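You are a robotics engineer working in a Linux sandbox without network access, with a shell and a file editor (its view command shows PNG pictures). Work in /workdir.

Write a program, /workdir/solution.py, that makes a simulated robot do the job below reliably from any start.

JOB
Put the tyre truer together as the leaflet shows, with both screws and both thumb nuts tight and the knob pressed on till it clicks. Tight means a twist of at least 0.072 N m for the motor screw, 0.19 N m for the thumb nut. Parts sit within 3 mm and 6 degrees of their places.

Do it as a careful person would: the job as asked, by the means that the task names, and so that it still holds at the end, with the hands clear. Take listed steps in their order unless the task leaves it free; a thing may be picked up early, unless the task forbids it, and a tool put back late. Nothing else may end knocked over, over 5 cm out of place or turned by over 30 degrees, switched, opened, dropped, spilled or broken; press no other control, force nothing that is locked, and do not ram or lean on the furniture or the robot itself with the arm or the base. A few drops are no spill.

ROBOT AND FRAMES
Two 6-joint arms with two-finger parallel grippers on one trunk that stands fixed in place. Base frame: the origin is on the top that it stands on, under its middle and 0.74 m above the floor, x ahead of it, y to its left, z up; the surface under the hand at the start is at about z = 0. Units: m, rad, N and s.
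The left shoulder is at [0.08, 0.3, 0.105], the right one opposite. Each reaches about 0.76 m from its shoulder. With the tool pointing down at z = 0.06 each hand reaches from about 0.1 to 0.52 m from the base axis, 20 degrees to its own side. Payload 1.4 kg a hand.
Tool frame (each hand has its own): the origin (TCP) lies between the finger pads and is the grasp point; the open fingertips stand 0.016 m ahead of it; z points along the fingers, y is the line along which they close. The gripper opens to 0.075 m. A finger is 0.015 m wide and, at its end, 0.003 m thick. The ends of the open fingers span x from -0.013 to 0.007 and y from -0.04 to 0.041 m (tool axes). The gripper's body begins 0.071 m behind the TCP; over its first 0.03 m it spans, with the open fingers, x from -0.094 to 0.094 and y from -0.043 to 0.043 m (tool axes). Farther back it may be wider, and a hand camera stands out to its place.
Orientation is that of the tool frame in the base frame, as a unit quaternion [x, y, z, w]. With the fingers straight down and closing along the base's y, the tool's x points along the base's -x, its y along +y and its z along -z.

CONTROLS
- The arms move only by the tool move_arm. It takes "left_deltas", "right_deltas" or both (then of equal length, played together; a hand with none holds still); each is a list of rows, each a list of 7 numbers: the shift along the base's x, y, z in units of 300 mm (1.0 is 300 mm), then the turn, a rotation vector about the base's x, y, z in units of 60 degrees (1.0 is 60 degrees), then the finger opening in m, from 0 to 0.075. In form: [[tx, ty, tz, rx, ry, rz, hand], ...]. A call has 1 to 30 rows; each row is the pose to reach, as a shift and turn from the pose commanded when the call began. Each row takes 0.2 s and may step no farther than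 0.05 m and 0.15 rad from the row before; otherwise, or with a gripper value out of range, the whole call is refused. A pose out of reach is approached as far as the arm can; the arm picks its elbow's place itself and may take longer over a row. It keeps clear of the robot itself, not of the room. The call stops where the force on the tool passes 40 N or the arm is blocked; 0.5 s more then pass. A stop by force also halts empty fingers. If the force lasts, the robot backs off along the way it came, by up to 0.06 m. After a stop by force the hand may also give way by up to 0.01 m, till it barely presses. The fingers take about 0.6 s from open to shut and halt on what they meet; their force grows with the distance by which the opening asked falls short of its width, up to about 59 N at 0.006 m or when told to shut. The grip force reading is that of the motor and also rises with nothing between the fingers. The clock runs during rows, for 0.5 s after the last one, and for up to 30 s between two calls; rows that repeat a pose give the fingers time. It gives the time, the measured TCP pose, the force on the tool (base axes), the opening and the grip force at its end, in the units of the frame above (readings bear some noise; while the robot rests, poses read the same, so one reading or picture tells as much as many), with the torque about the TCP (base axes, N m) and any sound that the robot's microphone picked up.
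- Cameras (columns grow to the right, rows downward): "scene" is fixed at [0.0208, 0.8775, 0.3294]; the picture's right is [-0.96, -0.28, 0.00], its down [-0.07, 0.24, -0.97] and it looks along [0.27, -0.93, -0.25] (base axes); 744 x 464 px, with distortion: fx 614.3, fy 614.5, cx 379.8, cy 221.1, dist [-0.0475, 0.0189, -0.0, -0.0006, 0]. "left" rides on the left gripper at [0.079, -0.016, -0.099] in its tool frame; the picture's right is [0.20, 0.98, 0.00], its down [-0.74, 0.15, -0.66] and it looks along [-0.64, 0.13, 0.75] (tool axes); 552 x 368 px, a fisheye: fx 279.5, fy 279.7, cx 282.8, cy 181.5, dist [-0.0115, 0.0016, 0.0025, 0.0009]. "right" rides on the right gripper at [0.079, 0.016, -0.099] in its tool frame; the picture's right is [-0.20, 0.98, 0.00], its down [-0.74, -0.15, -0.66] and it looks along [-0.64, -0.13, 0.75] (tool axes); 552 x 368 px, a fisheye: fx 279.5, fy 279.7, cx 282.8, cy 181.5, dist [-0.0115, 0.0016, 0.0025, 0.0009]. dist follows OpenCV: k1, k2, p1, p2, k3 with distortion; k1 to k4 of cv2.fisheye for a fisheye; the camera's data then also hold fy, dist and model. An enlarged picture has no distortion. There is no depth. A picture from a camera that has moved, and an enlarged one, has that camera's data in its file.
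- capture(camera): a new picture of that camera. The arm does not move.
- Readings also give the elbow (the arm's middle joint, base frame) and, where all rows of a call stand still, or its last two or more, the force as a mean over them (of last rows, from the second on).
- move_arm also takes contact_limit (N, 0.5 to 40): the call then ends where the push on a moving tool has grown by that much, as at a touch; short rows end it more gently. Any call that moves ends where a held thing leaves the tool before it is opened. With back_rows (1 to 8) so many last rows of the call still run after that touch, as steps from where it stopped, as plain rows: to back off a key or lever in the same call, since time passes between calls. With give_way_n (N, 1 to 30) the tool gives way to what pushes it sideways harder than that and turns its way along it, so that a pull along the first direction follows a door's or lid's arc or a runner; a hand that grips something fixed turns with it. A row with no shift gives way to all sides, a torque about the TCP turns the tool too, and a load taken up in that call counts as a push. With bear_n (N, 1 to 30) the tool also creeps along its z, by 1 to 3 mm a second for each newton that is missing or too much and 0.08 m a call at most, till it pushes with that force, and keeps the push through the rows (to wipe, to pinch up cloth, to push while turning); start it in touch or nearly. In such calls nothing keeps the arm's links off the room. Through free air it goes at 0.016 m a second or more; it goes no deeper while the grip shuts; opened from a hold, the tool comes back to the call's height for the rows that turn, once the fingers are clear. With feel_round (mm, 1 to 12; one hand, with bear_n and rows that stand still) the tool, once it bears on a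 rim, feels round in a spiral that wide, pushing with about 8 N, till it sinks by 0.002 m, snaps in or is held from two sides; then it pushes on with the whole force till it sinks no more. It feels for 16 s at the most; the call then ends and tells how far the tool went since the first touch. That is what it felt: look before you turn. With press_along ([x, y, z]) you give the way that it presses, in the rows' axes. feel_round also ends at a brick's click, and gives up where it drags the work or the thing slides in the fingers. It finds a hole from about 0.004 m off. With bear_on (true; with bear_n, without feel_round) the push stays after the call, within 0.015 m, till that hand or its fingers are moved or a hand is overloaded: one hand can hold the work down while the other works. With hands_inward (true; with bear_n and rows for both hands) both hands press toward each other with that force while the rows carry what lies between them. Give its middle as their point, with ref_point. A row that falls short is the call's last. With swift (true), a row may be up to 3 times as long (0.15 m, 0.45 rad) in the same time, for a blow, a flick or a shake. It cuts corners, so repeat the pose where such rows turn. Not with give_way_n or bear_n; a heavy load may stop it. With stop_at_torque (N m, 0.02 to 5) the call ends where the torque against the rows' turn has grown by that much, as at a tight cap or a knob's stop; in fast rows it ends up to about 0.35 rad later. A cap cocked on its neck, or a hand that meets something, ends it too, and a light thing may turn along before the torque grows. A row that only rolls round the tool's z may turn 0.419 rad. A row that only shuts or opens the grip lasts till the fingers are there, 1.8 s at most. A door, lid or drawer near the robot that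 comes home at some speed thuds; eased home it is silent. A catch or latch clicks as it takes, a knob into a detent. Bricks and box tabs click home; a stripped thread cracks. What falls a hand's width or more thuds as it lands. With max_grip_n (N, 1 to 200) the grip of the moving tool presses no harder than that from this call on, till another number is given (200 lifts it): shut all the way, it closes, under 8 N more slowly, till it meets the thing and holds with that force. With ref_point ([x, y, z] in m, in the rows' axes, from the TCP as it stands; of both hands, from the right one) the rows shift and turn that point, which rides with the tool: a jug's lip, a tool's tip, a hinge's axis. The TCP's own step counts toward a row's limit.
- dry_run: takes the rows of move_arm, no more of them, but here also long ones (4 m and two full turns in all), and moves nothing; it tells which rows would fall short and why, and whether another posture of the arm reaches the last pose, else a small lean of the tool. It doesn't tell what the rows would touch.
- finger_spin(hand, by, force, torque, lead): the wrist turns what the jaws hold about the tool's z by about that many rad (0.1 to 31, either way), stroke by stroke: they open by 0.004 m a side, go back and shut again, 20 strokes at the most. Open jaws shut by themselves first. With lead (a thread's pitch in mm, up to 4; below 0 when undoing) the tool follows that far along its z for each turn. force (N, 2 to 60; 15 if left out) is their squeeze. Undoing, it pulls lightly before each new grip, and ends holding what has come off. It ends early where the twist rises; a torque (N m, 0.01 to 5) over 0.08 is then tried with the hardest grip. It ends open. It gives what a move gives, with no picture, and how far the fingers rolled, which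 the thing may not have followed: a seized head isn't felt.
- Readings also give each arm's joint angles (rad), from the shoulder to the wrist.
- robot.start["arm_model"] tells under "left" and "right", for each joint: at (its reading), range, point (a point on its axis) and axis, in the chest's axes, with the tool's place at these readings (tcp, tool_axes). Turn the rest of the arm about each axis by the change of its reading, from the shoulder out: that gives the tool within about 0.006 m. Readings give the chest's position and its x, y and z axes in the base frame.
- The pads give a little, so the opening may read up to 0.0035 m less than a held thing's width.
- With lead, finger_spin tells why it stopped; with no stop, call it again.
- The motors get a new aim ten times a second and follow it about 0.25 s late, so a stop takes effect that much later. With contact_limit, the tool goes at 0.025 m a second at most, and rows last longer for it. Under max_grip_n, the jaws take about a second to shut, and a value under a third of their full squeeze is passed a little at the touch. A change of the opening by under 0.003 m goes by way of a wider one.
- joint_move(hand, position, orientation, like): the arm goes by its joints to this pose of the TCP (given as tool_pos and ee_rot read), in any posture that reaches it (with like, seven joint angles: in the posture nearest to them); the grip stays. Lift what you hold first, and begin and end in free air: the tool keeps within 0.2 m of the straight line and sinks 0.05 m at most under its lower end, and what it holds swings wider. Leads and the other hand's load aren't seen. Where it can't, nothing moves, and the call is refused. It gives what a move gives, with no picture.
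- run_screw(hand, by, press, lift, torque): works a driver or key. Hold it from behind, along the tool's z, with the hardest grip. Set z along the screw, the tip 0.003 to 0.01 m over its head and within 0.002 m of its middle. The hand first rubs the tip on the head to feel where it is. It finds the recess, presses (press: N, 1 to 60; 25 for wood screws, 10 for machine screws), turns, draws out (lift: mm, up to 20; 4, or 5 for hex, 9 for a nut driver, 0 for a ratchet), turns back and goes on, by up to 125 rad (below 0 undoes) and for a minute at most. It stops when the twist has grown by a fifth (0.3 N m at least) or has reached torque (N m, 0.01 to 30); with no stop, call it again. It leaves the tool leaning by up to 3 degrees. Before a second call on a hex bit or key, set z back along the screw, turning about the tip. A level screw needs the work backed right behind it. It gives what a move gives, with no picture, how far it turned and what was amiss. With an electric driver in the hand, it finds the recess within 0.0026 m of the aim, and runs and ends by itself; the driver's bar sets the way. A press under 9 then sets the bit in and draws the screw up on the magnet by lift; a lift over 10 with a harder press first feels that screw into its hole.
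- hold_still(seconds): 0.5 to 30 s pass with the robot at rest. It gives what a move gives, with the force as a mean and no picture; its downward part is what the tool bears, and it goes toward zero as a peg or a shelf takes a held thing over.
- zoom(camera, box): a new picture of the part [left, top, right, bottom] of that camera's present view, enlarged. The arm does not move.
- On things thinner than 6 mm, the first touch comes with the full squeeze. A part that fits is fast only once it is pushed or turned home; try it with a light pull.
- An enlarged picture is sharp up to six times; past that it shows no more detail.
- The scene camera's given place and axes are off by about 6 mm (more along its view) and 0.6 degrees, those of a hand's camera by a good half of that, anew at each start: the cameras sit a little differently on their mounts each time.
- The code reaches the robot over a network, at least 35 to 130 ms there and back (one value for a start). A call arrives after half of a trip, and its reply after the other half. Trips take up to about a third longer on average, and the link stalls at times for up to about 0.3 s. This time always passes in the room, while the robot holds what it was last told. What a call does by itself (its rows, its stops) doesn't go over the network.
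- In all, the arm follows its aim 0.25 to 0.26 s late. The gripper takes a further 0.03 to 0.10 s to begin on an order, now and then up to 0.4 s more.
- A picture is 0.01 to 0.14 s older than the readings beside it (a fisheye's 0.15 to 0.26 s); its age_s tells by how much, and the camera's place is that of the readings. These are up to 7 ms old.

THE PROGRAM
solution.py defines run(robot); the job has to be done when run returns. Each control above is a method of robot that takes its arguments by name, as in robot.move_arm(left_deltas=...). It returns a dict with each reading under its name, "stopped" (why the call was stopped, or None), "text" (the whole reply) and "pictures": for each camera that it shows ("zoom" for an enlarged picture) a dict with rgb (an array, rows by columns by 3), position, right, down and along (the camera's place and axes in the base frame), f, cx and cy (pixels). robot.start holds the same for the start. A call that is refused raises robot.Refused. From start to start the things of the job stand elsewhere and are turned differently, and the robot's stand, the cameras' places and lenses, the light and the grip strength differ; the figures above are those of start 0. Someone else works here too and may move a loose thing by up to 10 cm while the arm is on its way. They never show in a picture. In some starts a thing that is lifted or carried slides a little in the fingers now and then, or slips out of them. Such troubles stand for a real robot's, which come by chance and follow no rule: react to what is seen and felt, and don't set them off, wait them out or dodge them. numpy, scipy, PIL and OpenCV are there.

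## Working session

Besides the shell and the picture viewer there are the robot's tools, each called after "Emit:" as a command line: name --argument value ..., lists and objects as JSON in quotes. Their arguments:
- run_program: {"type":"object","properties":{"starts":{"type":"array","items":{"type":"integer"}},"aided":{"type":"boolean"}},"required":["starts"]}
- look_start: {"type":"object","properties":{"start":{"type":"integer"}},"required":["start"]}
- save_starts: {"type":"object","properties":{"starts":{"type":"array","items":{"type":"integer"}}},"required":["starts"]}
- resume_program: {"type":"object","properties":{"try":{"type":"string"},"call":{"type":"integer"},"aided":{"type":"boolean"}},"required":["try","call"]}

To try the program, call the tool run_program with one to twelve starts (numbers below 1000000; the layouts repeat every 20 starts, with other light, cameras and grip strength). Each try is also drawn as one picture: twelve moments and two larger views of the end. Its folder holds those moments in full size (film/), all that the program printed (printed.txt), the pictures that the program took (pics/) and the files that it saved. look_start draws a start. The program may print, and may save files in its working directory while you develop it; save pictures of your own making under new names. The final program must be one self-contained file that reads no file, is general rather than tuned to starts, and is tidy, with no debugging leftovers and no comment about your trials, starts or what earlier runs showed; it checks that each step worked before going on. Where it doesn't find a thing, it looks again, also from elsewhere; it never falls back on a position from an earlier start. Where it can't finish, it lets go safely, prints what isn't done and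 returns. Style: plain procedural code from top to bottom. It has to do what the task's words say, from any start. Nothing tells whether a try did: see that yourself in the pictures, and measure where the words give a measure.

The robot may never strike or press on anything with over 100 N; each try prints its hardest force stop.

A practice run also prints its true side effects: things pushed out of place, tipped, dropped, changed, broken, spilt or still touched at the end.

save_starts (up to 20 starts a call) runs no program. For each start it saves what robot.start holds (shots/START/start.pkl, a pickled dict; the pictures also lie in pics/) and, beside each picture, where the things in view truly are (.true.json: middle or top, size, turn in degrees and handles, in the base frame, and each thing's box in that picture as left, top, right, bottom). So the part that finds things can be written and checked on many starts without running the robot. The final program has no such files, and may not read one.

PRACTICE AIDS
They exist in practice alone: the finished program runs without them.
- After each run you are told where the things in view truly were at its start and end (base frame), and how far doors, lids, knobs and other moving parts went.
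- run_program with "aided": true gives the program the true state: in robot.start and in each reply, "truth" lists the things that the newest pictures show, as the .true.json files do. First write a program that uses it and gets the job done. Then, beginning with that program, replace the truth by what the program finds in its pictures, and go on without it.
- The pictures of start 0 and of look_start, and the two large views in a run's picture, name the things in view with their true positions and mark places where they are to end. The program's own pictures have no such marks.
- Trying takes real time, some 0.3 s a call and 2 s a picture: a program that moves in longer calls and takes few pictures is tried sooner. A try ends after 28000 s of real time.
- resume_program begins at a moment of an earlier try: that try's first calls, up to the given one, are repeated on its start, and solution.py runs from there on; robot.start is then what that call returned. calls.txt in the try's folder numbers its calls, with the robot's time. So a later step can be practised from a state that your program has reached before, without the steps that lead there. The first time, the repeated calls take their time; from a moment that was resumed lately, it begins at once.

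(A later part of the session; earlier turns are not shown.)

Emit:
run_program --starts '[0,1,3,4]'

```text
start 0: the program ran to its end; ended at 909 s after 469 calls; force stops 0; side effects: none; picture: runs/031_start0/film.png
truly, at the start (base frame, m): truer motor middle [0.389, 0.254, 0.027], turned 161.0 degrees; wheel spindle middle [0.475, -0.292, 0.021], turned -177.0 degrees; spindle clamp middle [0.195, 0.158, 0.013], turned 172.0 degrees; abrasive block middle [0.274, -0.212, 0.025], turned -9.0 degrees; motor screw middle [0.464, 0.151, 0.014], turned 57.0 degrees; motor screw middle [0.291, 0.353, 0.014], turned 135.0 degrees; thumb nut middle [0.357, -0.308, 0.013], turned -19.0 degrees; thumb nut middle [0.458, -0.184, 0.013], turned -9.0 degrees; speed knob middle [0.255, 0.203, 0.014], turned -146.0 degrees; stubby screwdriver middle [0.389, 0.371, 0.054], turned 76.0 degrees; truer bed middle [0.378, 0.075, 0.043], turned -90.0 degrees; truer work board middle [0.37, 0.075, 0.02], turned -90.0 degrees; truer leaflet middle [0.645, 0.058, 0.133], turned -91.0 degrees
truly, at the end (base frame, m): truer motor middle [0.4, 0.035, 0.043], turned -97.0 degrees; wheel spindle middle [0.36, 0.073, 0.048], turned 83.0 degrees; spindle clamp middle [0.195, 0.158, 0.013], turned 172.0 degrees; abrasive block middle [0.274, -0.212, 0.025], turned -9.0 degrees; motor screw middle [0.42, 0.048, 0.023], turned -141.0 degrees; motor screw middle [0.415, 0.008, 0.023], turned 55.0 degrees; thumb nut middle [0.357, -0.308, 0.013], turned -19.0 degrees; thumb nut middle [0.458, -0.184, 0.013], turned -9.0 degrees; speed knob middle [0.417, 0.124, 0.05], turned 71.0 degrees; truer work board middle [0.37, 0.075, 0.02], turned -90.0 degrees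; truer bed middle [0.371, 0.072, 0.043], turned -97.0 degrees; stubby screwdriver middle [0.388, 0.371, 0.054], turned 23.0 degrees

start 1: the program ran to its end; ended at 628 s after 326 calls; force stops 0; side effects: none; picture: runs/031_start1/film.png
truly, at the start (base frame, m): truer motor middle [0.424, 0.092, 0.027], turned -116.0 degrees; wheel spindle middle [0.434, -0.346, 0.021], turned 173.0 degrees; spindle clamp middle [0.434, -0.229, 0.016], turned -99.0 degrees; abrasive block middle [0.218, -0.372, 0.025], turned -63.0 degrees; motor screw middle [0.26, 0.244, 0.014], turned 44.0 degrees; thumb nut middle [0.206, -0.012, 0.013], turned 77.0 degrees; thumb nut middle [0.343, -0.348, 0.013], turned 126.0 degrees; speed knob middle [0.167, -0.086, 0.014], turned -151.0 degrees; stubby screwdriver middle [0.339, 0.221, 0.054], turned 76.0 degrees; truer bed middle [0.328, -0.075, 0.043], turned -90.0 degrees; truer work board middle [0.32, -0.075, 0.02], turned -90.0 degrees; truer leaflet middle [0.592, -0.075, 0.133], turned -90.0 degrees
truly, at the end (base frame, m): truer motor middle [0.362, -0.108, 0.043], turned -89.0 degrees; wheel spindle middle [0.433, -0.349, 0.021], turned 173.0 degrees; spindle clamp middle [0.434, -0.229, 0.016], turned -99.0 degrees; abrasive block middle [0.217, -0.372, 0.025], turned -63.0 degrees; motor screw middle [0.381, -0.092, 0.023], turned 143.0 degrees; motor screw middle [0.191, -0.19, 0.014], turned -63.0 degrees; thumb nut middle [0.206, -0.012, 0.013], turned 77.0 degrees; thumb nut middle [0.343, -0.348, 0.013], turned 126.0 degrees; speed knob middle [0.367, -0.018, 0.05], turned 145.0 degrees; truer work board middle [0.32, -0.075, 0.02], turned -90.0 degrees; truer bed middle [0.328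, -0.075, 0.043], turned -90.0 degrees; stubby screwdriver middle [0.338, 0.221, 0.054], turned 31.0 degrees; red tape gun middle [0.149, 0.742, 0.029], turned 2.0 degrees; truer leaflet middle [0.592, -0.075, 0.133], turned -90.0 degrees

start 3: the program ran to its end; ended at 898 s after 485 calls; force stops 0; side effects: none; picture: runs/031_start3/film.png
truly, at the start (base frame, m): truer motor middle [0.284, 0.218, 0.027], turned -28.0 degrees; wheel spindle middle [0.483, -0.254, 0.021], turned 49.0 degrees; spindle clamp middle [0.27, -0.246, 0.016], turned -33.0 degrees; abrasive block middle [0.459, -0.383, 0.025], turned 68.0 degrees; motor screw middle [0.375, 0.114, 0.014], turned 92.0 degrees; motor screw middle [0.52, 0.145, 0.014], turned 63.0 degrees; thumb nut middle [0.234, -0.137, 0.013], turned 95.0 degrees; thumb nut middle [0.504, -0.014, 0.013], turned 73.0 degrees; speed knob middle [0.221, 0.142, 0.014], turned 84.0 degrees; stubby screwdriver middle [0.388, 0.271, 0.054], turned 64.0 degrees; truer bed middle [0.378, -0.025, 0.043], turned -90.0 degrees; truer work board middle [0.37, -0.025, 0.02], turned -90.0 degrees; truer leaflet middle [0.642, -0.025, 0.133], turned -90.0 degrees
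truly, at the end (base frame, m): truer motor middle [0.413, -0.058, 0.043], turned -88.0 degrees; wheel spindle middle [0.369, -0.025, 0.048], turned 91.0 degrees; spindle clamp middle [0.373, -0.025, 0.064], turned -89.0 degrees; abrasive block middle [0.459, -0.383, 0.025], turned 68.0 degrees; motor screw middle [0.432, -0.042, 0.023], turned -130.0 degrees; motor screw middle [0.432, -0.082, 0.023], turned -8.0 degrees; thumb nut middle [0.234, -0.137, 0.013], turned 95.0 degrees; thumb nut middle [0.504, -0.014, 0.013], turned 73.0 degrees; speed knob middle [0.418, 0.032, 0.05], turned -63.0 degrees; truer bed middle [0.38, -0.025, 0.043], turned -89.0 degrees; truer work board middle [0.37, -0.025, 0.02], turned -90.0 degrees; stubby screwdriver middle [0.387, 0.271, 0.054], turned 24.0 degrees; truer leaflet middle [0.642, -0.025, 0.133], turned -90.0 degrees; red tape gun middle [0.199, 0.792, 0.029], turned 2.0 degrees

start 4: the program ran to its end; ended at 904 s after 450 calls; force stops 0; side effects: none; picture: runs/031_start4/film.png
truly, at the start (base frame, m): truer motor middle [0.449, 0.046, 0.027], turned -132.0 degrees; wheel spindle middle [0.433, -0.27, 0.021], turned -117.0 degrees; spindle clamp middle [0.233, -0.396, 0.016], turned -137.0 degrees; abrasive block middle [0.462, -0.471, 0.025], turned 71.0 degrees; motor screw middle [0.247, 0.058, 0.014], turned 121.0 degrees; motor screw middle [0.345, 0.048, 0.014], turned 99.0 degrees; thumb nut middle [0.375, -0.004, 0.013], turned -27.0 degrees; thumb nut middle [0.354, -0.262, 0.013], turned 125.0 degrees; speed knob middle [0.377, 0.044, 0.014], turned 76.0 degrees; stubby screwdriver middle [0.389, 0.171, 0.054], turned 76.0 degrees; truer bed middle [0.378, -0.125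, 0.043], turned -90.0 degrees; truer work board middle [0.37, -0.125, 0.02], turned -90.0 degrees; truer leaflet middle [0.642, -0.125, 0.133], turned -90.0 degrees; red tape gun middle [0.199, 0.692, 0.029], turned 2.0 degrees
truly, at the end (base frame, m): truer motor middle [0.394, -0.141, 0.043], turned -121.0 degrees; wheel spindle middle [0.43, -0.268, 0.021], turned -117.0 degrees; spindle clamp middle [0.233, -0.396, 0.016], turned -137.0 degrees; abrasive block middle [0.462, -0.47, 0.025], turned 71.0 degrees; motor screw middle [0.418, -0.138, 0.023], turned -38.0 degrees; motor screw middle [0.397, -0.172, 0.023], turned -72.0 degrees; thumb nut middle [0.392, 0.011, 0.013], turned 25.0 degrees; thumb nut middle [0.354, -0.262, 0.013], turned 125.0 degrees; speed knob middle [0.446, -0.068, 0.05], turned -165.0 degrees; truer work board middle [0.37, -0.125, 0.02], turned -90.0 degrees; truer bed middle [0.383, -0.095, 0.043], turned -122.0 degrees; truer leaflet middle [0.642, -0.125, 0.133], turned -90.0 degrees; stubby screwdriver middle [0.387, 0.171, 0.054], turned 23.0 degrees; red tape gun middle [0.199, 0.692, 0.029], turned 2.0 degrees
```

```bash
cd /workdir; cat runs/031_start0/log.txt | cut -c1-190 | head -330
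```

```text
3   travel left z 0.16 to [330. 240. 170.] t 4.8
8   travel left z 0.17 to [440. 260. 170.] t 7.0
11   travel left z 0.17 to [370. 350. 170.] t 10.0
14   travel left z 0.17 to [360. 460. 170.] t 11.7
18   travel left z 0.17 to [250. 400. 170.] t 14.0
26   travel left z 0.17 to [280. 260. 170.] t 22.7
29   travel left z 0.17 to [240. 240. 170.] t 24.7
34   travel left z 0.17 to [240. 120. 170.] t 27.1
37   travel left z 0.17 to [220.  20. 170.] t 29.3
41   travel left z 0.17 to [340.  20. 170.] t 32.2
49   travel left z 0.17 to [420.  80. 170.] t 35.1
51 tips [[-1.91  1.41 -0.1 ]
 [-1.92  1.41 -0.25]
 [-1.96  1.4  -0.23]
 [-2.04  1.44 -0.12]]
52   travel left z 0.17 to [250. 420. 170.] t 38.2
54   travel right z 0.16 to [ 330. -240.  170.] t 40.2
58   travel right z 0.17 to [ 440. -260.  170.] t 42.3
61   travel right z 0.17 to [ 370. -350.  170.] t 45.3
64   travel right z 0.17 to [ 360. -460.  170.] t 47.0
68   travel right z 0.17 to [ 250. -400.  170.] t 49.3
75   travel right z 0.17 to [ 280. -260.  170.] t 58.2
78   travel right z 0.17 to [ 240. -240.  170.] t 60.2
82   travel right z 0.17 to [ 240. -120.  170.] t 62.6
85   travel right z 0.17 to [220. -20. 170.] t 64.9
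89   travel right z 0.17 to [340. -20. 170.] t 67.9
94   travel right z 0.17 to [420. -80. 170.] t 70.7
95 tips [[ 3.87  2.65 -1.68]
 [ 3.88  2.67 -1.71]
 [ 3.87  2.68 -1.69]
 [ 3.84  2.67 -1.7 ]]
97   travel right z 0.17 to [ 250. -420.  170.] t 74.0
98 slip [0. 0. 0.]
99 found bed 0.77 [384.7   76.95   6.  ]
99 found motor 0.86 (array([385.06, 239.88,   6.  ]), 161, 0)
100 found block 0.78 (array([ 280.48, -212.59,    6.  ]), -9, 0)
100 found spindle 0.78 (array([ 481.02, -290.19,    6.73]), -177, 1)
104 found clamp 0.86 (array([202.8 , 160.35,   4.06]), 172, 7)
104 found knob 0.94 (array([261.64, 204.93,   6.  ]), 0, 0)
105 found nut 0.87 (array([ 363.67, -306.17,    6.  ]), 7, 0)
105 found nut 0.83 (array([ 464.67, -182.23,    6.  ]), -8, 0)
106 found screw 0.85 (array([471.72, 152.89,   6.  ]), 0, 0)
106 found screw 0.82 (array([297.81, 355.09,   6.  ]), 0, 0)
110 CHECKPOINT survey call 59 t 80.8 pic 22 cpu 9.77
110 PLAN knob left 0 0.0 0.5 stage False t 80.8
113   travel left z 0.04 to [261.64 204.93  43.5 ] t 83.8
115     look knob [ 0.01  0.19  0.   -0.    0.   -7.63] 0.81 True
119     line up [-0.39 -1.15 -2.17  5.18  9.58 -1.82]
123     look knob [ 0.06 -0.11  0.    0.    0.   41.28] 0.84 True
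123     at grasp [-0.39  0.99  0.17  1.35  0.76 39.51]
125   gripped knob 20.4 59.3
129       in hand [ 0.35  0.13 -0.17 -0.24  2.44 -0.  ] 0.77
136   travel left z 0.09 to [423.49 133.82  84.12] t 98.8
139       in hand [ 0.1  -0.03 -0.12  0.68 -0.34  0.  ] 0.75
139       bed [-0.02 -0.02 -3.34] 0.59
143     line up [ -0.68  -2.14  -1.87   3.36   5.06 -10.62]
148     line up [-0.16  0.11 -0.83  1.19  3.05  0.67]
150       in hand [ 0.08 -0.04 -0.05  0.89  0.11  0.  ] 0.76
150       bed [-0.15 -0.18 -0.44] 0.59
156       in hand [ 0.07 -0.05 -0.05  1.04 -0.6   0.  ] 0.75
156       bed [0.04 0.05 1.14] 0.61
156     try 0 [ 0.09 -0.02 -5.23  2.36 -0.02 -7.13] F [-0.3 -0.1  0.3]
159 HEARD snap
162       in hand [ 0.1   0.   -0.17  0.52 -1.59  0.  ] 0.76
162       bed [0.04 0.01 0.41] 0.61
162     pushed 0.0 0.35 F [0.5 0.1 1.9]
169       bed [-0.04 -0.03 -0.16] 0.59
169     over seat [ 0.13  0.38  0.2  -0.49  0.79  0.  ] 0.86
169 CHECKPOINT step1 call 91 t 115.1 pic 30 cpu 11.57
170 PLAN motor left 1 0.6 0.4 stage False t 115.1
171   travel left z 0.08 to [408.82 263.32  73.39] t 117.8
174     look motor [ 0.76 -0.91  0.    0.    0.    3.56] 0.67 True
177     line up [-0.51 -2.9  -2.87 -5.36  1.94 -5.95]
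181     look motor [-0.71  0.51  0.    0.    0.    0.93] 0.77 True
181     at grasp [-0.11  0.89 -0.84  5.24  4.97  2.36]
183   gripped motor 52.3 58.9
186       in hand [ 0.03  0.12 -0.63  2.49 -8.09  0.96] 0.79
194   travel left z 0.13 to [407.79  53.11  95.28] t 134.6
197       in hand [-0.12  0.22 -0.16 -4.76 -7.51 -1.41] 0.71
197       bed [0.27 0.05 3.57] 0.64
201     line up [ -0.16  -2.73   2.64  -8.14  -4.29 -10.33]
205     line up [ 0.31  0.66 -0.31 -0.91 -1.05  0.48]
209     line up [-0.37 -0.31  1.97 -0.31 -2.21 -0.54]
211       in hand [-0.1   0.19  0.01 -4.05 -3.69 -0.56] 0.75
212       bed [-0.08  0.12 -0.52] 0.72
217       in hand [-0.2   0.22 -0.05 -3.52 -6.52 -2.12] 0.72
217       bed [0.   0.07 0.06] 0.71
217     try 0 [-0.02 -0.28 -4.53 -3.92 -3.8   0.02] F [ 1.6 -0.8 -0.5]
222       in hand [-0.14  0.22 -0.07 -4.03 -6.59 -1.71] 0.74
222       bed [-0.02 -0.06  0.02] 0.73
222     pushed 0.0 1.09 F [ 3.4 -1.7  1.2]
226       in hand [-0.15  0.21 -0.   -3.57 -5.2  -1.26] 0.76
227       bed [0.06 0.   0.04] 0.72
227     pushed 0.01 0.98 F [ 6.2 -3.4  4.2]
232       bed [-0.12  0.13  0.04] 0.72
232     over seat [  0.07  -0.2    0.87   2.89 -13.29  -2.45] 0.75
233 CHECKPOINT step2 call 130 t 155.8 pic 39 cpu 14.04
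233 PLAN screw left 1 0.4 2.4 stage False t 155.8
236   travel left z 0.1 to [469.94 153.36  41.36] t 160.1
239     look screw [ 0.26 -0.07  0.    0.   -0.    0.01] 0.88 True
241     line up [ 1.1   0.73 -2.79 -3.62  5.34  8.15]
246     look screw [-0.17  0.21  0.    0.   -0.    0.1 ] 0.92 True
246     at grasp [-0.36  0.35 -0.57  6.83  8.65  2.57]
248   gripped screw 7.7 59.3
250       in hand [ -0.09   0.65  -0.2  -23.41  -2.91   3.6 ] 0.89
255   travel left z 0.09 to [436.57  60.45  77.54] t 172.5
257       in hand [ 0.13 -0.1  -0.21  0.79 -4.37 -0.1 ] 0.89
257       bed [ 0.16 -0.27  0.67] 0.74
262     line up [-0.02 -1.6  -0.98  1.43  3.7  -6.23]
265     line up [ 0.8  -0.19  1.04 -3.17 -3.85  3.47]
269     line up [-0.32 -0.52 -0.69  1.08  0.07 -3.83]
272       in hand [ 0.25 -0.13 -0.33 -0.31 -4.08  0.06] 0.91
272       bed [-0.2   0.08 -2.35] 0.68
277       in hand [ 0.25 -0.14 -0.37  0.4  -5.02 -0.04] 0.9
278       bed [ 0.23 -0.07  1.12] 0.67
278     try 0 [ 0.53  0.91  0.87 -1.34  1.04  1.69] F [ 3.8 -1.5  3.1]
284       in hand [  0.    -0.04  -0.23  -6.55 -21.07   0.97] 0.9
284       bed [-0.29 -0.09 -0.07] 0.67
284     try 1 [  0.32  -0.66  -5.16 -13.66  -7.37   0.99] F [ 3.6 -0.9  3.2]
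288       in hand [ -0.04  -0.02  -0.23  -5.01 -22.4    0.75] 0.91
288       bed [ 0.06 -0.09  0.19] 0.67
288     pushed 0.0 5.47 F [ 3.  -2.1  1. ]
291 strokes left 180.0 lean 0.1 yaw 82.47
297   travel left z 0.12 to [436.71  59.16  78.27] t 202.3
299       bed [0.04 0.   0.07] 0.68
299     over seat [ 0.05 -0.44  6.97  0.    0.   -0.  ] 0.98
302     line up [-0.98 -1.04 -2.15  2.5   9.19 -6.33]
306       bed [-0.2   0.   -0.42] 0.68
306     over seat [ 0.01 -0.4   6.38  0.    0.    0.  ] 0.96
306     start [-0.25 -0.22 -1.75  1.99  3.14 -0.38] lead [-0.95 -1.   -2.7 ]
317   stroke 0 height 6.38 twist [0.08 0.   0.06] F [ 3.2 -1.9  2.3] gap 7.7 58.7 t 215.0
328       bed [-0.2  -0.15  1.25] 0.68
328     over seat [ 0.01 -0.43  6.11  0.    0.    0.  ] 0.94
328     start [ 0.7  -0.34  2.06 -8.67 -8.53  7.58] lead [-0.6  -1.17 -1.67]
341   stroke 1 height 6.11 twist [ 0.2  -0.01  0.06] F [ 3.5 -3.5  2.1] gap 7.7 58.9 t 229.7
354       bed [ 0.11  0.26 -1.97] 0.7
354     over seat [ 0.06 -0.39  5.58  0.    0.   -0.  ] 0.92
354     start [ 0.79 -0.45  2.12 -3.11 -6.6   5.8 ] lead [-0.21 -1.4  -0.61]
366   stroke 2 height 5.58 twist [ 0.04 -0.08  0.07] F [ 1.9 -1.7  1. ] gap 7.7 59.3 t 244.2
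378       bed [-0.02 -0.06 -1.62] 0.67
378     over seat [ 0.02 -0.38  5.05  0.    0.   -0.  ] 0.89
378     start [ 0.57  0.53  1.77  1.01 -3.24  3.56] lead [ 0.07 -1.13  0.27]
391   stroke 3 height 5.05 twist [ 0.15 -0.01  0.04] F [ 1.   0.2 -0.4] gap 7.7 58.9 t 259.0
401       bed [ 0.11 -0.06  0.37] 0.69
401     over seat [ 0.05 -0.39  4.9   0.    0.   -0.  ] 0.97
401     start [ 0.28 -0.04 -0.04 -1.96  1.03  1.86] lead [ 0.21 -1.15  0.25]
414   stroke 4 height 4.9 twist [0.02 0.03 0.06] F [ 2.6 -1.2  1.4] gap 7.7 59.3 t 273.8
424       bed [ 0.16 -0.01  0.36] 0.7
424     over seat [ 0.07 -0.39  4.43  0.    0.   -0.  ] 0.97
424     start [ 0.22 -0.55  0.46 -2.27 -1.17 -0.43] lead [ 0.32 -1.43  0.48]
436   stroke 5 height 4.43 twist [0.09 0.05 0.08] F [ 6.5 -5.7  2. ] gap 7.7 59.0 t 288.7
445       bed [ 0.03 -0.08 -0.41] 0.7
445     over seat [ 0.06 -0.35  4.07  0.    0.   -0.  ] 0.97
445     start [-0.5  -0.27 -0.7   1.   -2.04 -1.82] lead [ 0.07 -1.56  0.13]
456   stroke 6 height 4.07 twist [-0.13 -0.08  0.06] F [-1.3  1.1  1.3] gap 7.7 59.3 t 303.2
465       bed [ 0.05  0.04 -0.7 ] 0.73
465     over seat [ 0.07 -0.28  3.55  0.    0.   -0.  ] 0.94
465     start [-1.11  1.02 -2.48  1.85  3.36 -0.79] lead [-0.49 -1.05 -1.11]
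469     start [-0.92 -0.13 -1.39  5.39  2.47 -4.93] lead [-0.95 -1.12 -1.8 ]
482   stroke 7 height 3.55 twist [-0.19 -0.11  0.01] F [-10.3   6.9   0. ] gap 7.7 58.8 t 320.8
495       bed [-0.16 -0.09 -1.89] 0.68
495     over seat [ 0.05 -0.32  3.21  0.    0.   -0.  ] 0.92
495     start [ 0.46 -0.08  0.23 -3.8  -0.57  2.71] lead [-0.72 -1.16 -1.69]
509   stroke 8 height 3.21 twist [0.1  0.15 0.05] F [ 7.6 -5.1  3.1] gap 7.7 59.0 t 335.5
522       bed [-0.16  0.16 -0.49] 0.71
522     over seat [ 0.08 -0.31  2.8   0.    0.   -0.  ] 0.95
522     start [ 0.23 -0.38 -0.03 -2.23 -1.96  3.45] lead [-0.6  -1.35 -1.7 ]
536   stroke 9 height 2.8 twist [0.09 0.15 0.07] F [ 9.2 -5.3  4. ] gap 7.7 58.8 t 350.3
548       bed [ 0.19 -0.04  0.23] 0.72
548     over seat [ 0.12 -0.29  2.36  0.    0.   -0.  ] 0.97
548     start [-0.59 -0.29 -0.43 -0.34  2.29  0.23] lead [-0.9  -1.49 -1.92]
561   stroke 10 height 2.36 twist [0.08 0.21 0.07] F [10.1 -5.6  3.4] gap 7.7 59.4 t 365.0
577       bed [-0.16 -0.21 -1.29] 0.69
577     over seat [ 0.06 -0.32  1.97  0.    0.   -0.  ] 0.92
577     start [ 0.41  0.11 -0.91  0.75  0.91 -1.98] lead [-0.69 -1.44 -2.37]
591   stroke 11 height 1.97 twist [-0.03 -0.04  0.04] F [ 2.1 -0.8  2.3] gap 7.7 58.8 t 379.8
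604       bed [-0.14  0.22 -1.15] 0.71
604     over seat [ 0.07 -0.31  1.47  0.    0.   -0.  ] 0.94
604     start [-0.13  0.61 -0.8  -1.05 -2.14  2.58] lead [-0.76 -1.13 -2.77]
614   stroke 12 height 1.47 twist [-0.14 -0.12  0.19] F [ 2.4 -0.4  3.1] gap 7.2 59.2 t 394.3
627       bed [ 0.21  0.01 -1.5 ] 0.72
627     over seat [ 0.09 -0.28  1.27  0.    0.   -0.  ] 0.97
627     start [-0.35 -0.24 -0.77  4.48  6.39 -0.14] lead [-0.93 -1.25 -3.15]
637   stroke 13 height 1.27 twist [-0.09 -0.07  0.2 ] F [2.  0.5 2.7] gap 7.2 59.3 t 409.1
649       bed [-0.11 -0.26 -0.99] 0.7
649     over seat [ 0.08 -0.27  1.25  0.    0.   -0.  ] 0.96
649     start [ 0.18  0.08 -0.82  2.56  2.55 -1.43] lead [-0.84 -1.21 -3.56]
660   stroke 14 height 1.25 twist [-0.07 -0.06  0.15] F [ 4.6 -0.1  3.7] gap 7.4 59.3 t 423.8
671       bed [0.05 0.14 0.68] 0.73
671     over seat [ 0.06 -0.28  1.25  0.    0.   -0.  ] 0.95
671     start [-0.57 -0.34 -0.66 -5.46 -3.69 -0.63] lead [-1.13 -1.38 -3.89]
681   stroke 15 height 1.25 twist [ 0.03 -0.23  0.18] F [ 2.1 -1.7  2.2] gap 7.2 58.2 t 438.4
693       bed [-0.03 -0.13 -0.84] 0.71
693     over seat [ 0.09 -0.26  1.21  0.    0.   -0.  ] 0.95
693     start [-0.31 -0.93 -0.75 -0.76  0.58 -5.56] lead [-1.28 -1.85 -4.27]
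703   stroke 16 height 1.21 twist [-0.12 -0.19  0.19] F [ 3.  -1.5  4.2] gap 7.2 58.9 t 453.1
717       bed [-0.2  -0.02 -1.46] 0.72
717     over seat [ 0.06 -0.29  1.25  0.    0.   -0.  ] 0.96
717     start [ 0.12  0.37 -0.9  -1.64  2.05  1.82] lead [-1.22 -1.66 -4.72]
733   stroke 17 height 1.25 twist [-0.03 -0.18  0.12] F [2.8 0.  3.3] gap 7.4 58.7 t 467.8
753       bed [ 0.14  0.1  -1.08] 0.73
754     over seat [ 0.04 -0.29  1.14  0.    0.   -0.  ] 0.95
754     start [ 0.08  0.35 -0.72  4.17  2.07  3.33] lead [-1.17 -1.49 -5.08]
772   stroke 18 height 1.14 twist [-0.08 -0.09  0.13] F [-4.6  4.4  1.4] gap 7.4 58.2 t 482.6
795       bed [-0.01 -0.07  0.18] 0.74
795     over seat [ 0.06 -0.27  1.11  0.    0.   -0.  ] 0.95
795     start [-0.38 -1.1  -0.63 -1.43  0.67  0.8 ] lead [-1.36 -2.04 -5.39]
812   stroke 19 height 1.11 twist [0.13 0.06 0.19] F [ 9.9 -5.3  4.8] gap 7.4 59.0 t 497.4
832       bed [-0.28  0.03 -3.62] 0.71
832     over seat [ 0.02 -0.31  1.2   0.    0.    0.  ] 0.96
832     start [-1.15  0.95 -0.75  3.75 -2.32  0.67] lead [-1.93 -1.56 -5.77]
849   stroke 20 height 1.2 twist [ 0.08 -0.05  0.09] F [ 4.1 -4.3  4.5] gap 7.4 58.9 t 512.1
867 bed share 0.25
867       bed [ -2.05  -0.91 -31.75] 0.7
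867     over seat [ 0.09 -0.26  1.14  0.    0.   -0.  ] 0.94
867     start [ -1.79  -2.04  -0.87   6.18   8.52 -33.76] lead [-2.83 -2.58 -6.2 ]
885   stroke 21 height 1.14 twist [-0.01 -0.11  0.13] F [ 3.1 -1.5  4.9] gap 7.4 59.0 t 527.2
904       bed [ 0.09  0.   -1.09] 0.72
904     over seat [ 0.03 -0.27  1.05  0.    0.    0.  ] 0.94
904     start [ 0.27  0.94 -0.82 -2.85  3.85 17.28] lead [-2.69 -2.11 -6.61]
917   stroke 22 height 1.05 twist [ 0.05 -0.17  0.14] F [ 2.7 -2.2  4.1] gap 7.4 59.2 t 541.9
939       bed [-0.12 -0.28 -0.84] 0.71
939     over seat [ 0.03 -0.3   1.09  0.    0.    0.  ] 0.94
939     start [-0.44  0.86 -0.83  4.59  9.58  3.56] lead [-2.91 -1.68 -7.02]
953   stroke 23 height 1.09 twist [ 0.01 -0.17  0.18] F [0.6 0.2 0.6] gap 7.4 59.7 t 556.9
972 bed share 0.26
972       bed [ -2.13  -0.92 -36.89] 0.72
972     over seat [ 0.08 -0.28  0.99  0.    0.   -0.  ] 0.94
972     start [ -0.81   0.37  -0.71   6.52  -6.66 -30.33] lead [-3.31 -1.5  -7.38]
986   stroke 24 height 0.99 twist [-0.1  -0.1   0.18] F [ 1.8 -1.3  7.2] gap 7.4 58.6 t 572.4
990 CHECKPOINT step3 call 299 t 574.6 pic 73 cpu 23.87
991 PLAN screw left 0 0.0 1.7 stage False t 574.6
1000   travel left z 0.1 to [297.81 355.09  41.5 ] t 586.6
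1003     look screw [-0.01  0.62  0.   -0.   -0.   -0.  ] 0.94 True
1006     line up [-0.3  -1.44 -1.31 -1.73  5.19  3.61]
1011     look screw [-0.03 -0.08  0.   -0.    0.   -0.81] 0.92 True
1011     at grasp [-0.09  0.46 -0.96 -0.3   0.87  3.79]
1013   gripped screw 7.7 59.2
1016       in hand [ -0.24   0.34   0.19 -33.96  11.08   0.24] 0.8
1022   travel left z 0.09 to [425.88  11.42  66.47] t 599.2
1025       in hand [ 0.07 -0.07 -0.13 13.78 -4.93 -0.04] 0.77
1025 bed share 0.28
1026       bed [ -1.86  -0.36 -40.14] 0.64
1030     line up [-1.9  -2.4  -2.63  0.77  4.92 -6.09]
1035     line up [ 0.22 -0.04 -0.06  0.68  2.26  1.67]
1038       in hand [ 0.14 -0.07 -0.13 28.21 -3.85 -0.12] 0.83
1038       bed [ 0.06  0.1  -1.42] 0.67
1046       in hand [ 0.46  0.47 -0.11  3.06 15.89 -0.15] 0.84
1046       bed [ 0.06 -0.13 -1.04] 0.64
1046     try 0 [-0.29  0.18 -5.89 -6.65 27.89  0.77] F [-0.2  0.2  1.3]
1052       in hand [ 0.49  0.51 -0.04  2.94 21.24 -0.2 ] 0.82
1052       bed [ 0.01  0.13 -0.22] 0.65
1052     pushed 0.0 4.67 F [ 2.5 -2.2  1.7]
1055 strokes left 165.0 lean 0.18 yaw 45.03
1058   travel left z 0.09 to [421.71   9.36  74.52] t 617.0
1061       bed [-0.09 -0.24  0.37] 0.74
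1061     over seat [ 0.09 -0.3   5.68  0.    0.    0.  ] 0.85
1064     line up [ 0.58  0.6  -0.37  1.32  1.76  7.06]
1069       bed [-0.34  0.21  2.52] 0.7
1069     over seat [ 0.19 -0.22  5.52  0.    0.   -0.  ] 0.8
1069     start [ 1.31  0.19  1.73 -2.43 -4.08  2.69] lead [1.15 0.6  0.56]
1078   stroke 0 height 5.52 twist [0.05 0.01 0.06] F [ 5.9 -5.5  0.9] gap 7.7 59.0 t 629.2
1085       bed [ 0.32  0.17 -1.62] 0.69
1085     over seat [ 0.21 -0.14  5.07  0.    0.    0.  ] 0.83
1085     start [ 0.35 -0.11 -1.36  1.06 -1.92  3.05] lead [ 1.33  0.55 -0.12]
1092   stroke 1 height 5.07 twist [-0.03  0.08  0.07] F [ 2.6 -2.7  1.4] gap 7.7 59.0 t 642.9
1099       bed [-0.11  0.02  0.71] 0.71
1099     over seat [ 0.17 -0.22  4.76  0.    0.   -0.  ] 0.87
1099     start [-0.52  1.2  -3.71  5.47  2.65  1.56] lead [ 1.07  1.15 -1.98]
1102     start [ 0.47  0.82 -0.63 -1.42 -1.58 -3.26] lead [ 1.3   1.56 -2.29]
1109   stroke 2 height 4.76 twist [0.01 0.18 0.06] F [ 9.5 -6.8  4.2] gap 7.7 58.7 t 659.8
1115       bed [ 0.04  0.1  -0.61] 0.71
1115     over seat [ 0.15 -0.24  4.44  0.    0.   -0.  ] 0.88
1115     start [ 0.23 -0.25  1.34  1.83 -4.03 -3.23] lead [ 1.42  1.44 -1.62]
1125   stroke 3 height 4.44 twist [-0.07 -0.07  0.06] F [-3.2  0.4  0.9] gap 7.7 59.4 t 673.5
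1132       bed [-0.16  0.12  0.58] 0.72
1132     over seat [ 0.16 -0.24  4.03  0.    0.   -0.  ] 0.77
1132     start [ 0.17 -0.47  1.05 -1.64  1.83  3.88] lead [ 1.51  1.21 -1.1 ]
1142   stroke 4 height 4.03 twist [0.01 0.04 0.07] F [ 1.4 -1.   0.3] gap 7.7 59.0 t 687.6
1149       bed [-0.12  0.02 -1.16] 0.7
1149     over seat [ 0.16 -0.28  3.74  0.    0.   -0.  ] 0.87
1149     start [-0.27 -0.07 -1.63  1.83  4.55 -2.01] lead [ 1.37  1.17 -1.91]
1158   stroke 5 height 3.74 twist [-0.11 -0.09  0.07] F [-3.1  2.1  0.7] gap 7.7 59.1 t 701.3
1164       bed [ 0.15 -0.04 -0.3 ] 0.69
1164     over seat [ 0.17 -0.28  3.37  0.    0.    0.  ] 0.93
1164     start [ 0.22  0.13 -1.53 -1.14 -3.45  3.98] lead [ 1.48  1.24 -2.68]
1172   stroke 6 height 3.37 twist [ 0.02 -0.1   0.05] F [-8.1  3.9 -0.1] gap 7.7 58.7 t 715.4
1180       bed [-0.02 -0.1   2.16] 0.71
1180     over seat [ 0.17 -0.23  2.86  0.    0.   -0.  ] 0.78
1180     start [-0.17  0.28 -0.12  0.58 -0.61 -1.99] lead [ 1.39  1.38 -2.74]
1190   stroke 7 height 2.86 twist [-0.12  0.02  0.06] F [ 6.3 -4.6  3. ] gap 7.7 58.7 t 729.2
1199       bed [-0.13  0.2   0.85] 0.7
1199     over seat [ 0.11 -0.26  2.51  0.    0.   -0.  ] 0.85
1199     start [ 0.37  0.95 -0.42  0.75  3.02 -2.35] lead [ 1.58  1.85 -2.95]
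1209   stroke 8 height 2.51 twist [-0.05  0.    0.06] F [ 2.1 -3.4  2.5] gap 7.7 59.0 t 743.5
1216       bed [ 0.19 -0.04  0.81] 0.7
1216     over seat [ 0.08 -0.2   2.22  0.    0.   -0.  ] 0.77
1216     start [-0.3   0.46 -1.28  1.11 -1.61  2.56] lead [ 1.43  2.09 -3.59]
1226   stroke 9 height 2.22 twist [-0.06  0.08  0.04] F [-1.6  0.9  1.8] gap 7.7 58.6 t 757.4
1234       bed [ 0.02  0.04 -1.31] 0.7
1234     over seat [ 0.08 -0.2   1.77  0.    0.   -0.  ] 0.82
1234     start [-0.18 -0.25 -0.9   1.1   1.   -3.69] lead [ 1.34  1.96 -4.04]
1246   stroke 10 height 1.77 twist [-0.05  0.13  0.03] F [ 9.1 -7.1  4.1] gap 7.7 58.6 t 771.4
1256       bed [-0.38  0.03  0.97] 0.71
1256     over seat [ 0.13 -0.21  1.37  0.    0.   -0.  ] 0.79
1256     start [-0.27 -0.09 -1.04  1.77  4.4   1.57] lead [ 1.2   1.91 -4.56]
1267   stroke 11 height 1.37 twist [-0.07 -0.07  0.03] F [ 4.4 -3.1  2.3] gap 7.7 58.9 t 785.1
1276       bed [-0.01  0.08  0.23] 0.71
1276     over seat [ 0.13 -0.24  1.04  0.    0.   -0.  ] 0.79
1276     start [ 0.03  0.12 -1.05 -0.44 -0.6   1.73] lead [ 1.22  1.97 -5.09]
1286   stroke 12 height 1.04 twist [-0.09 -0.01  0.06] F [ 2.2 -1.7  3.6] gap 7.4 59.5 t 798.9
1295       bed [ 0.13  0.08 -0.04] 0.69
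1295     over seat [ 0.11 -0.2   0.51  0.    0.   -0.  ] 0.87
1295     start [ 0.56  0.23 -0.75 -0.37  0.41 -1.62] lead [ 1.5   2.09 -5.46]
1306   stroke 13 height 0.51 twist [-0.14 -0.01  0.17] F [-3.4  2.6  1.5] gap 7.2 58.9 t 812.7
1318       bed [ 0.02 -0.01 -0.68] 0.71
1318     over seat [ 0.07 -0.26  0.52  0.   -0.   -0.  ] 0.89
1318     start [-0.68 -0.05 -0.81  0.37  1.31  0.21] lead [ 1.16  2.06 -5.87]
1328   stroke 14 height 0.52 twist [ 0.05 -0.09  0.24] F [-2.5 -0.6  1.2] gap 7.2 58.8 t 826.6
1334 CHECKPOINT step4 call 413 t 829.1 pic 96 cpu 30.4
1334 PLAN spindle right 0 0.3 0.9 stage False t 829.1
1340   travel left z 0.09 to [250. 420. 170.] t 836.8
1342   travel right z 0.08 to [ 481.41 -290.16   63.03] t 840.8
1345     look spindle [  0.75   2.94  -0.97 -28.82 -13.96   4.1 ] 0.68 True
1347     line up [  0.46  -2.57  -0.49  -4.36  -4.63 -12.76]
1351     look spindle [-0.28 -0.08 -0.08  0.83 -0.92 -1.27] 0.7 True
1351     at grasp [-0.64  0.86 -2.67  2.69  4.44  5.39]
1356     look spindle [ 0.35 -2.41  0.14 24.95  0.9   2.04] 0.7 True
1356     at grasp [ 0.97 -3.    1.25 27.81  2.81  0.  ]
1360     look spindle [-0.02 -2.22  0.14 21.53  0.04 -0.22] 0.71 True
```

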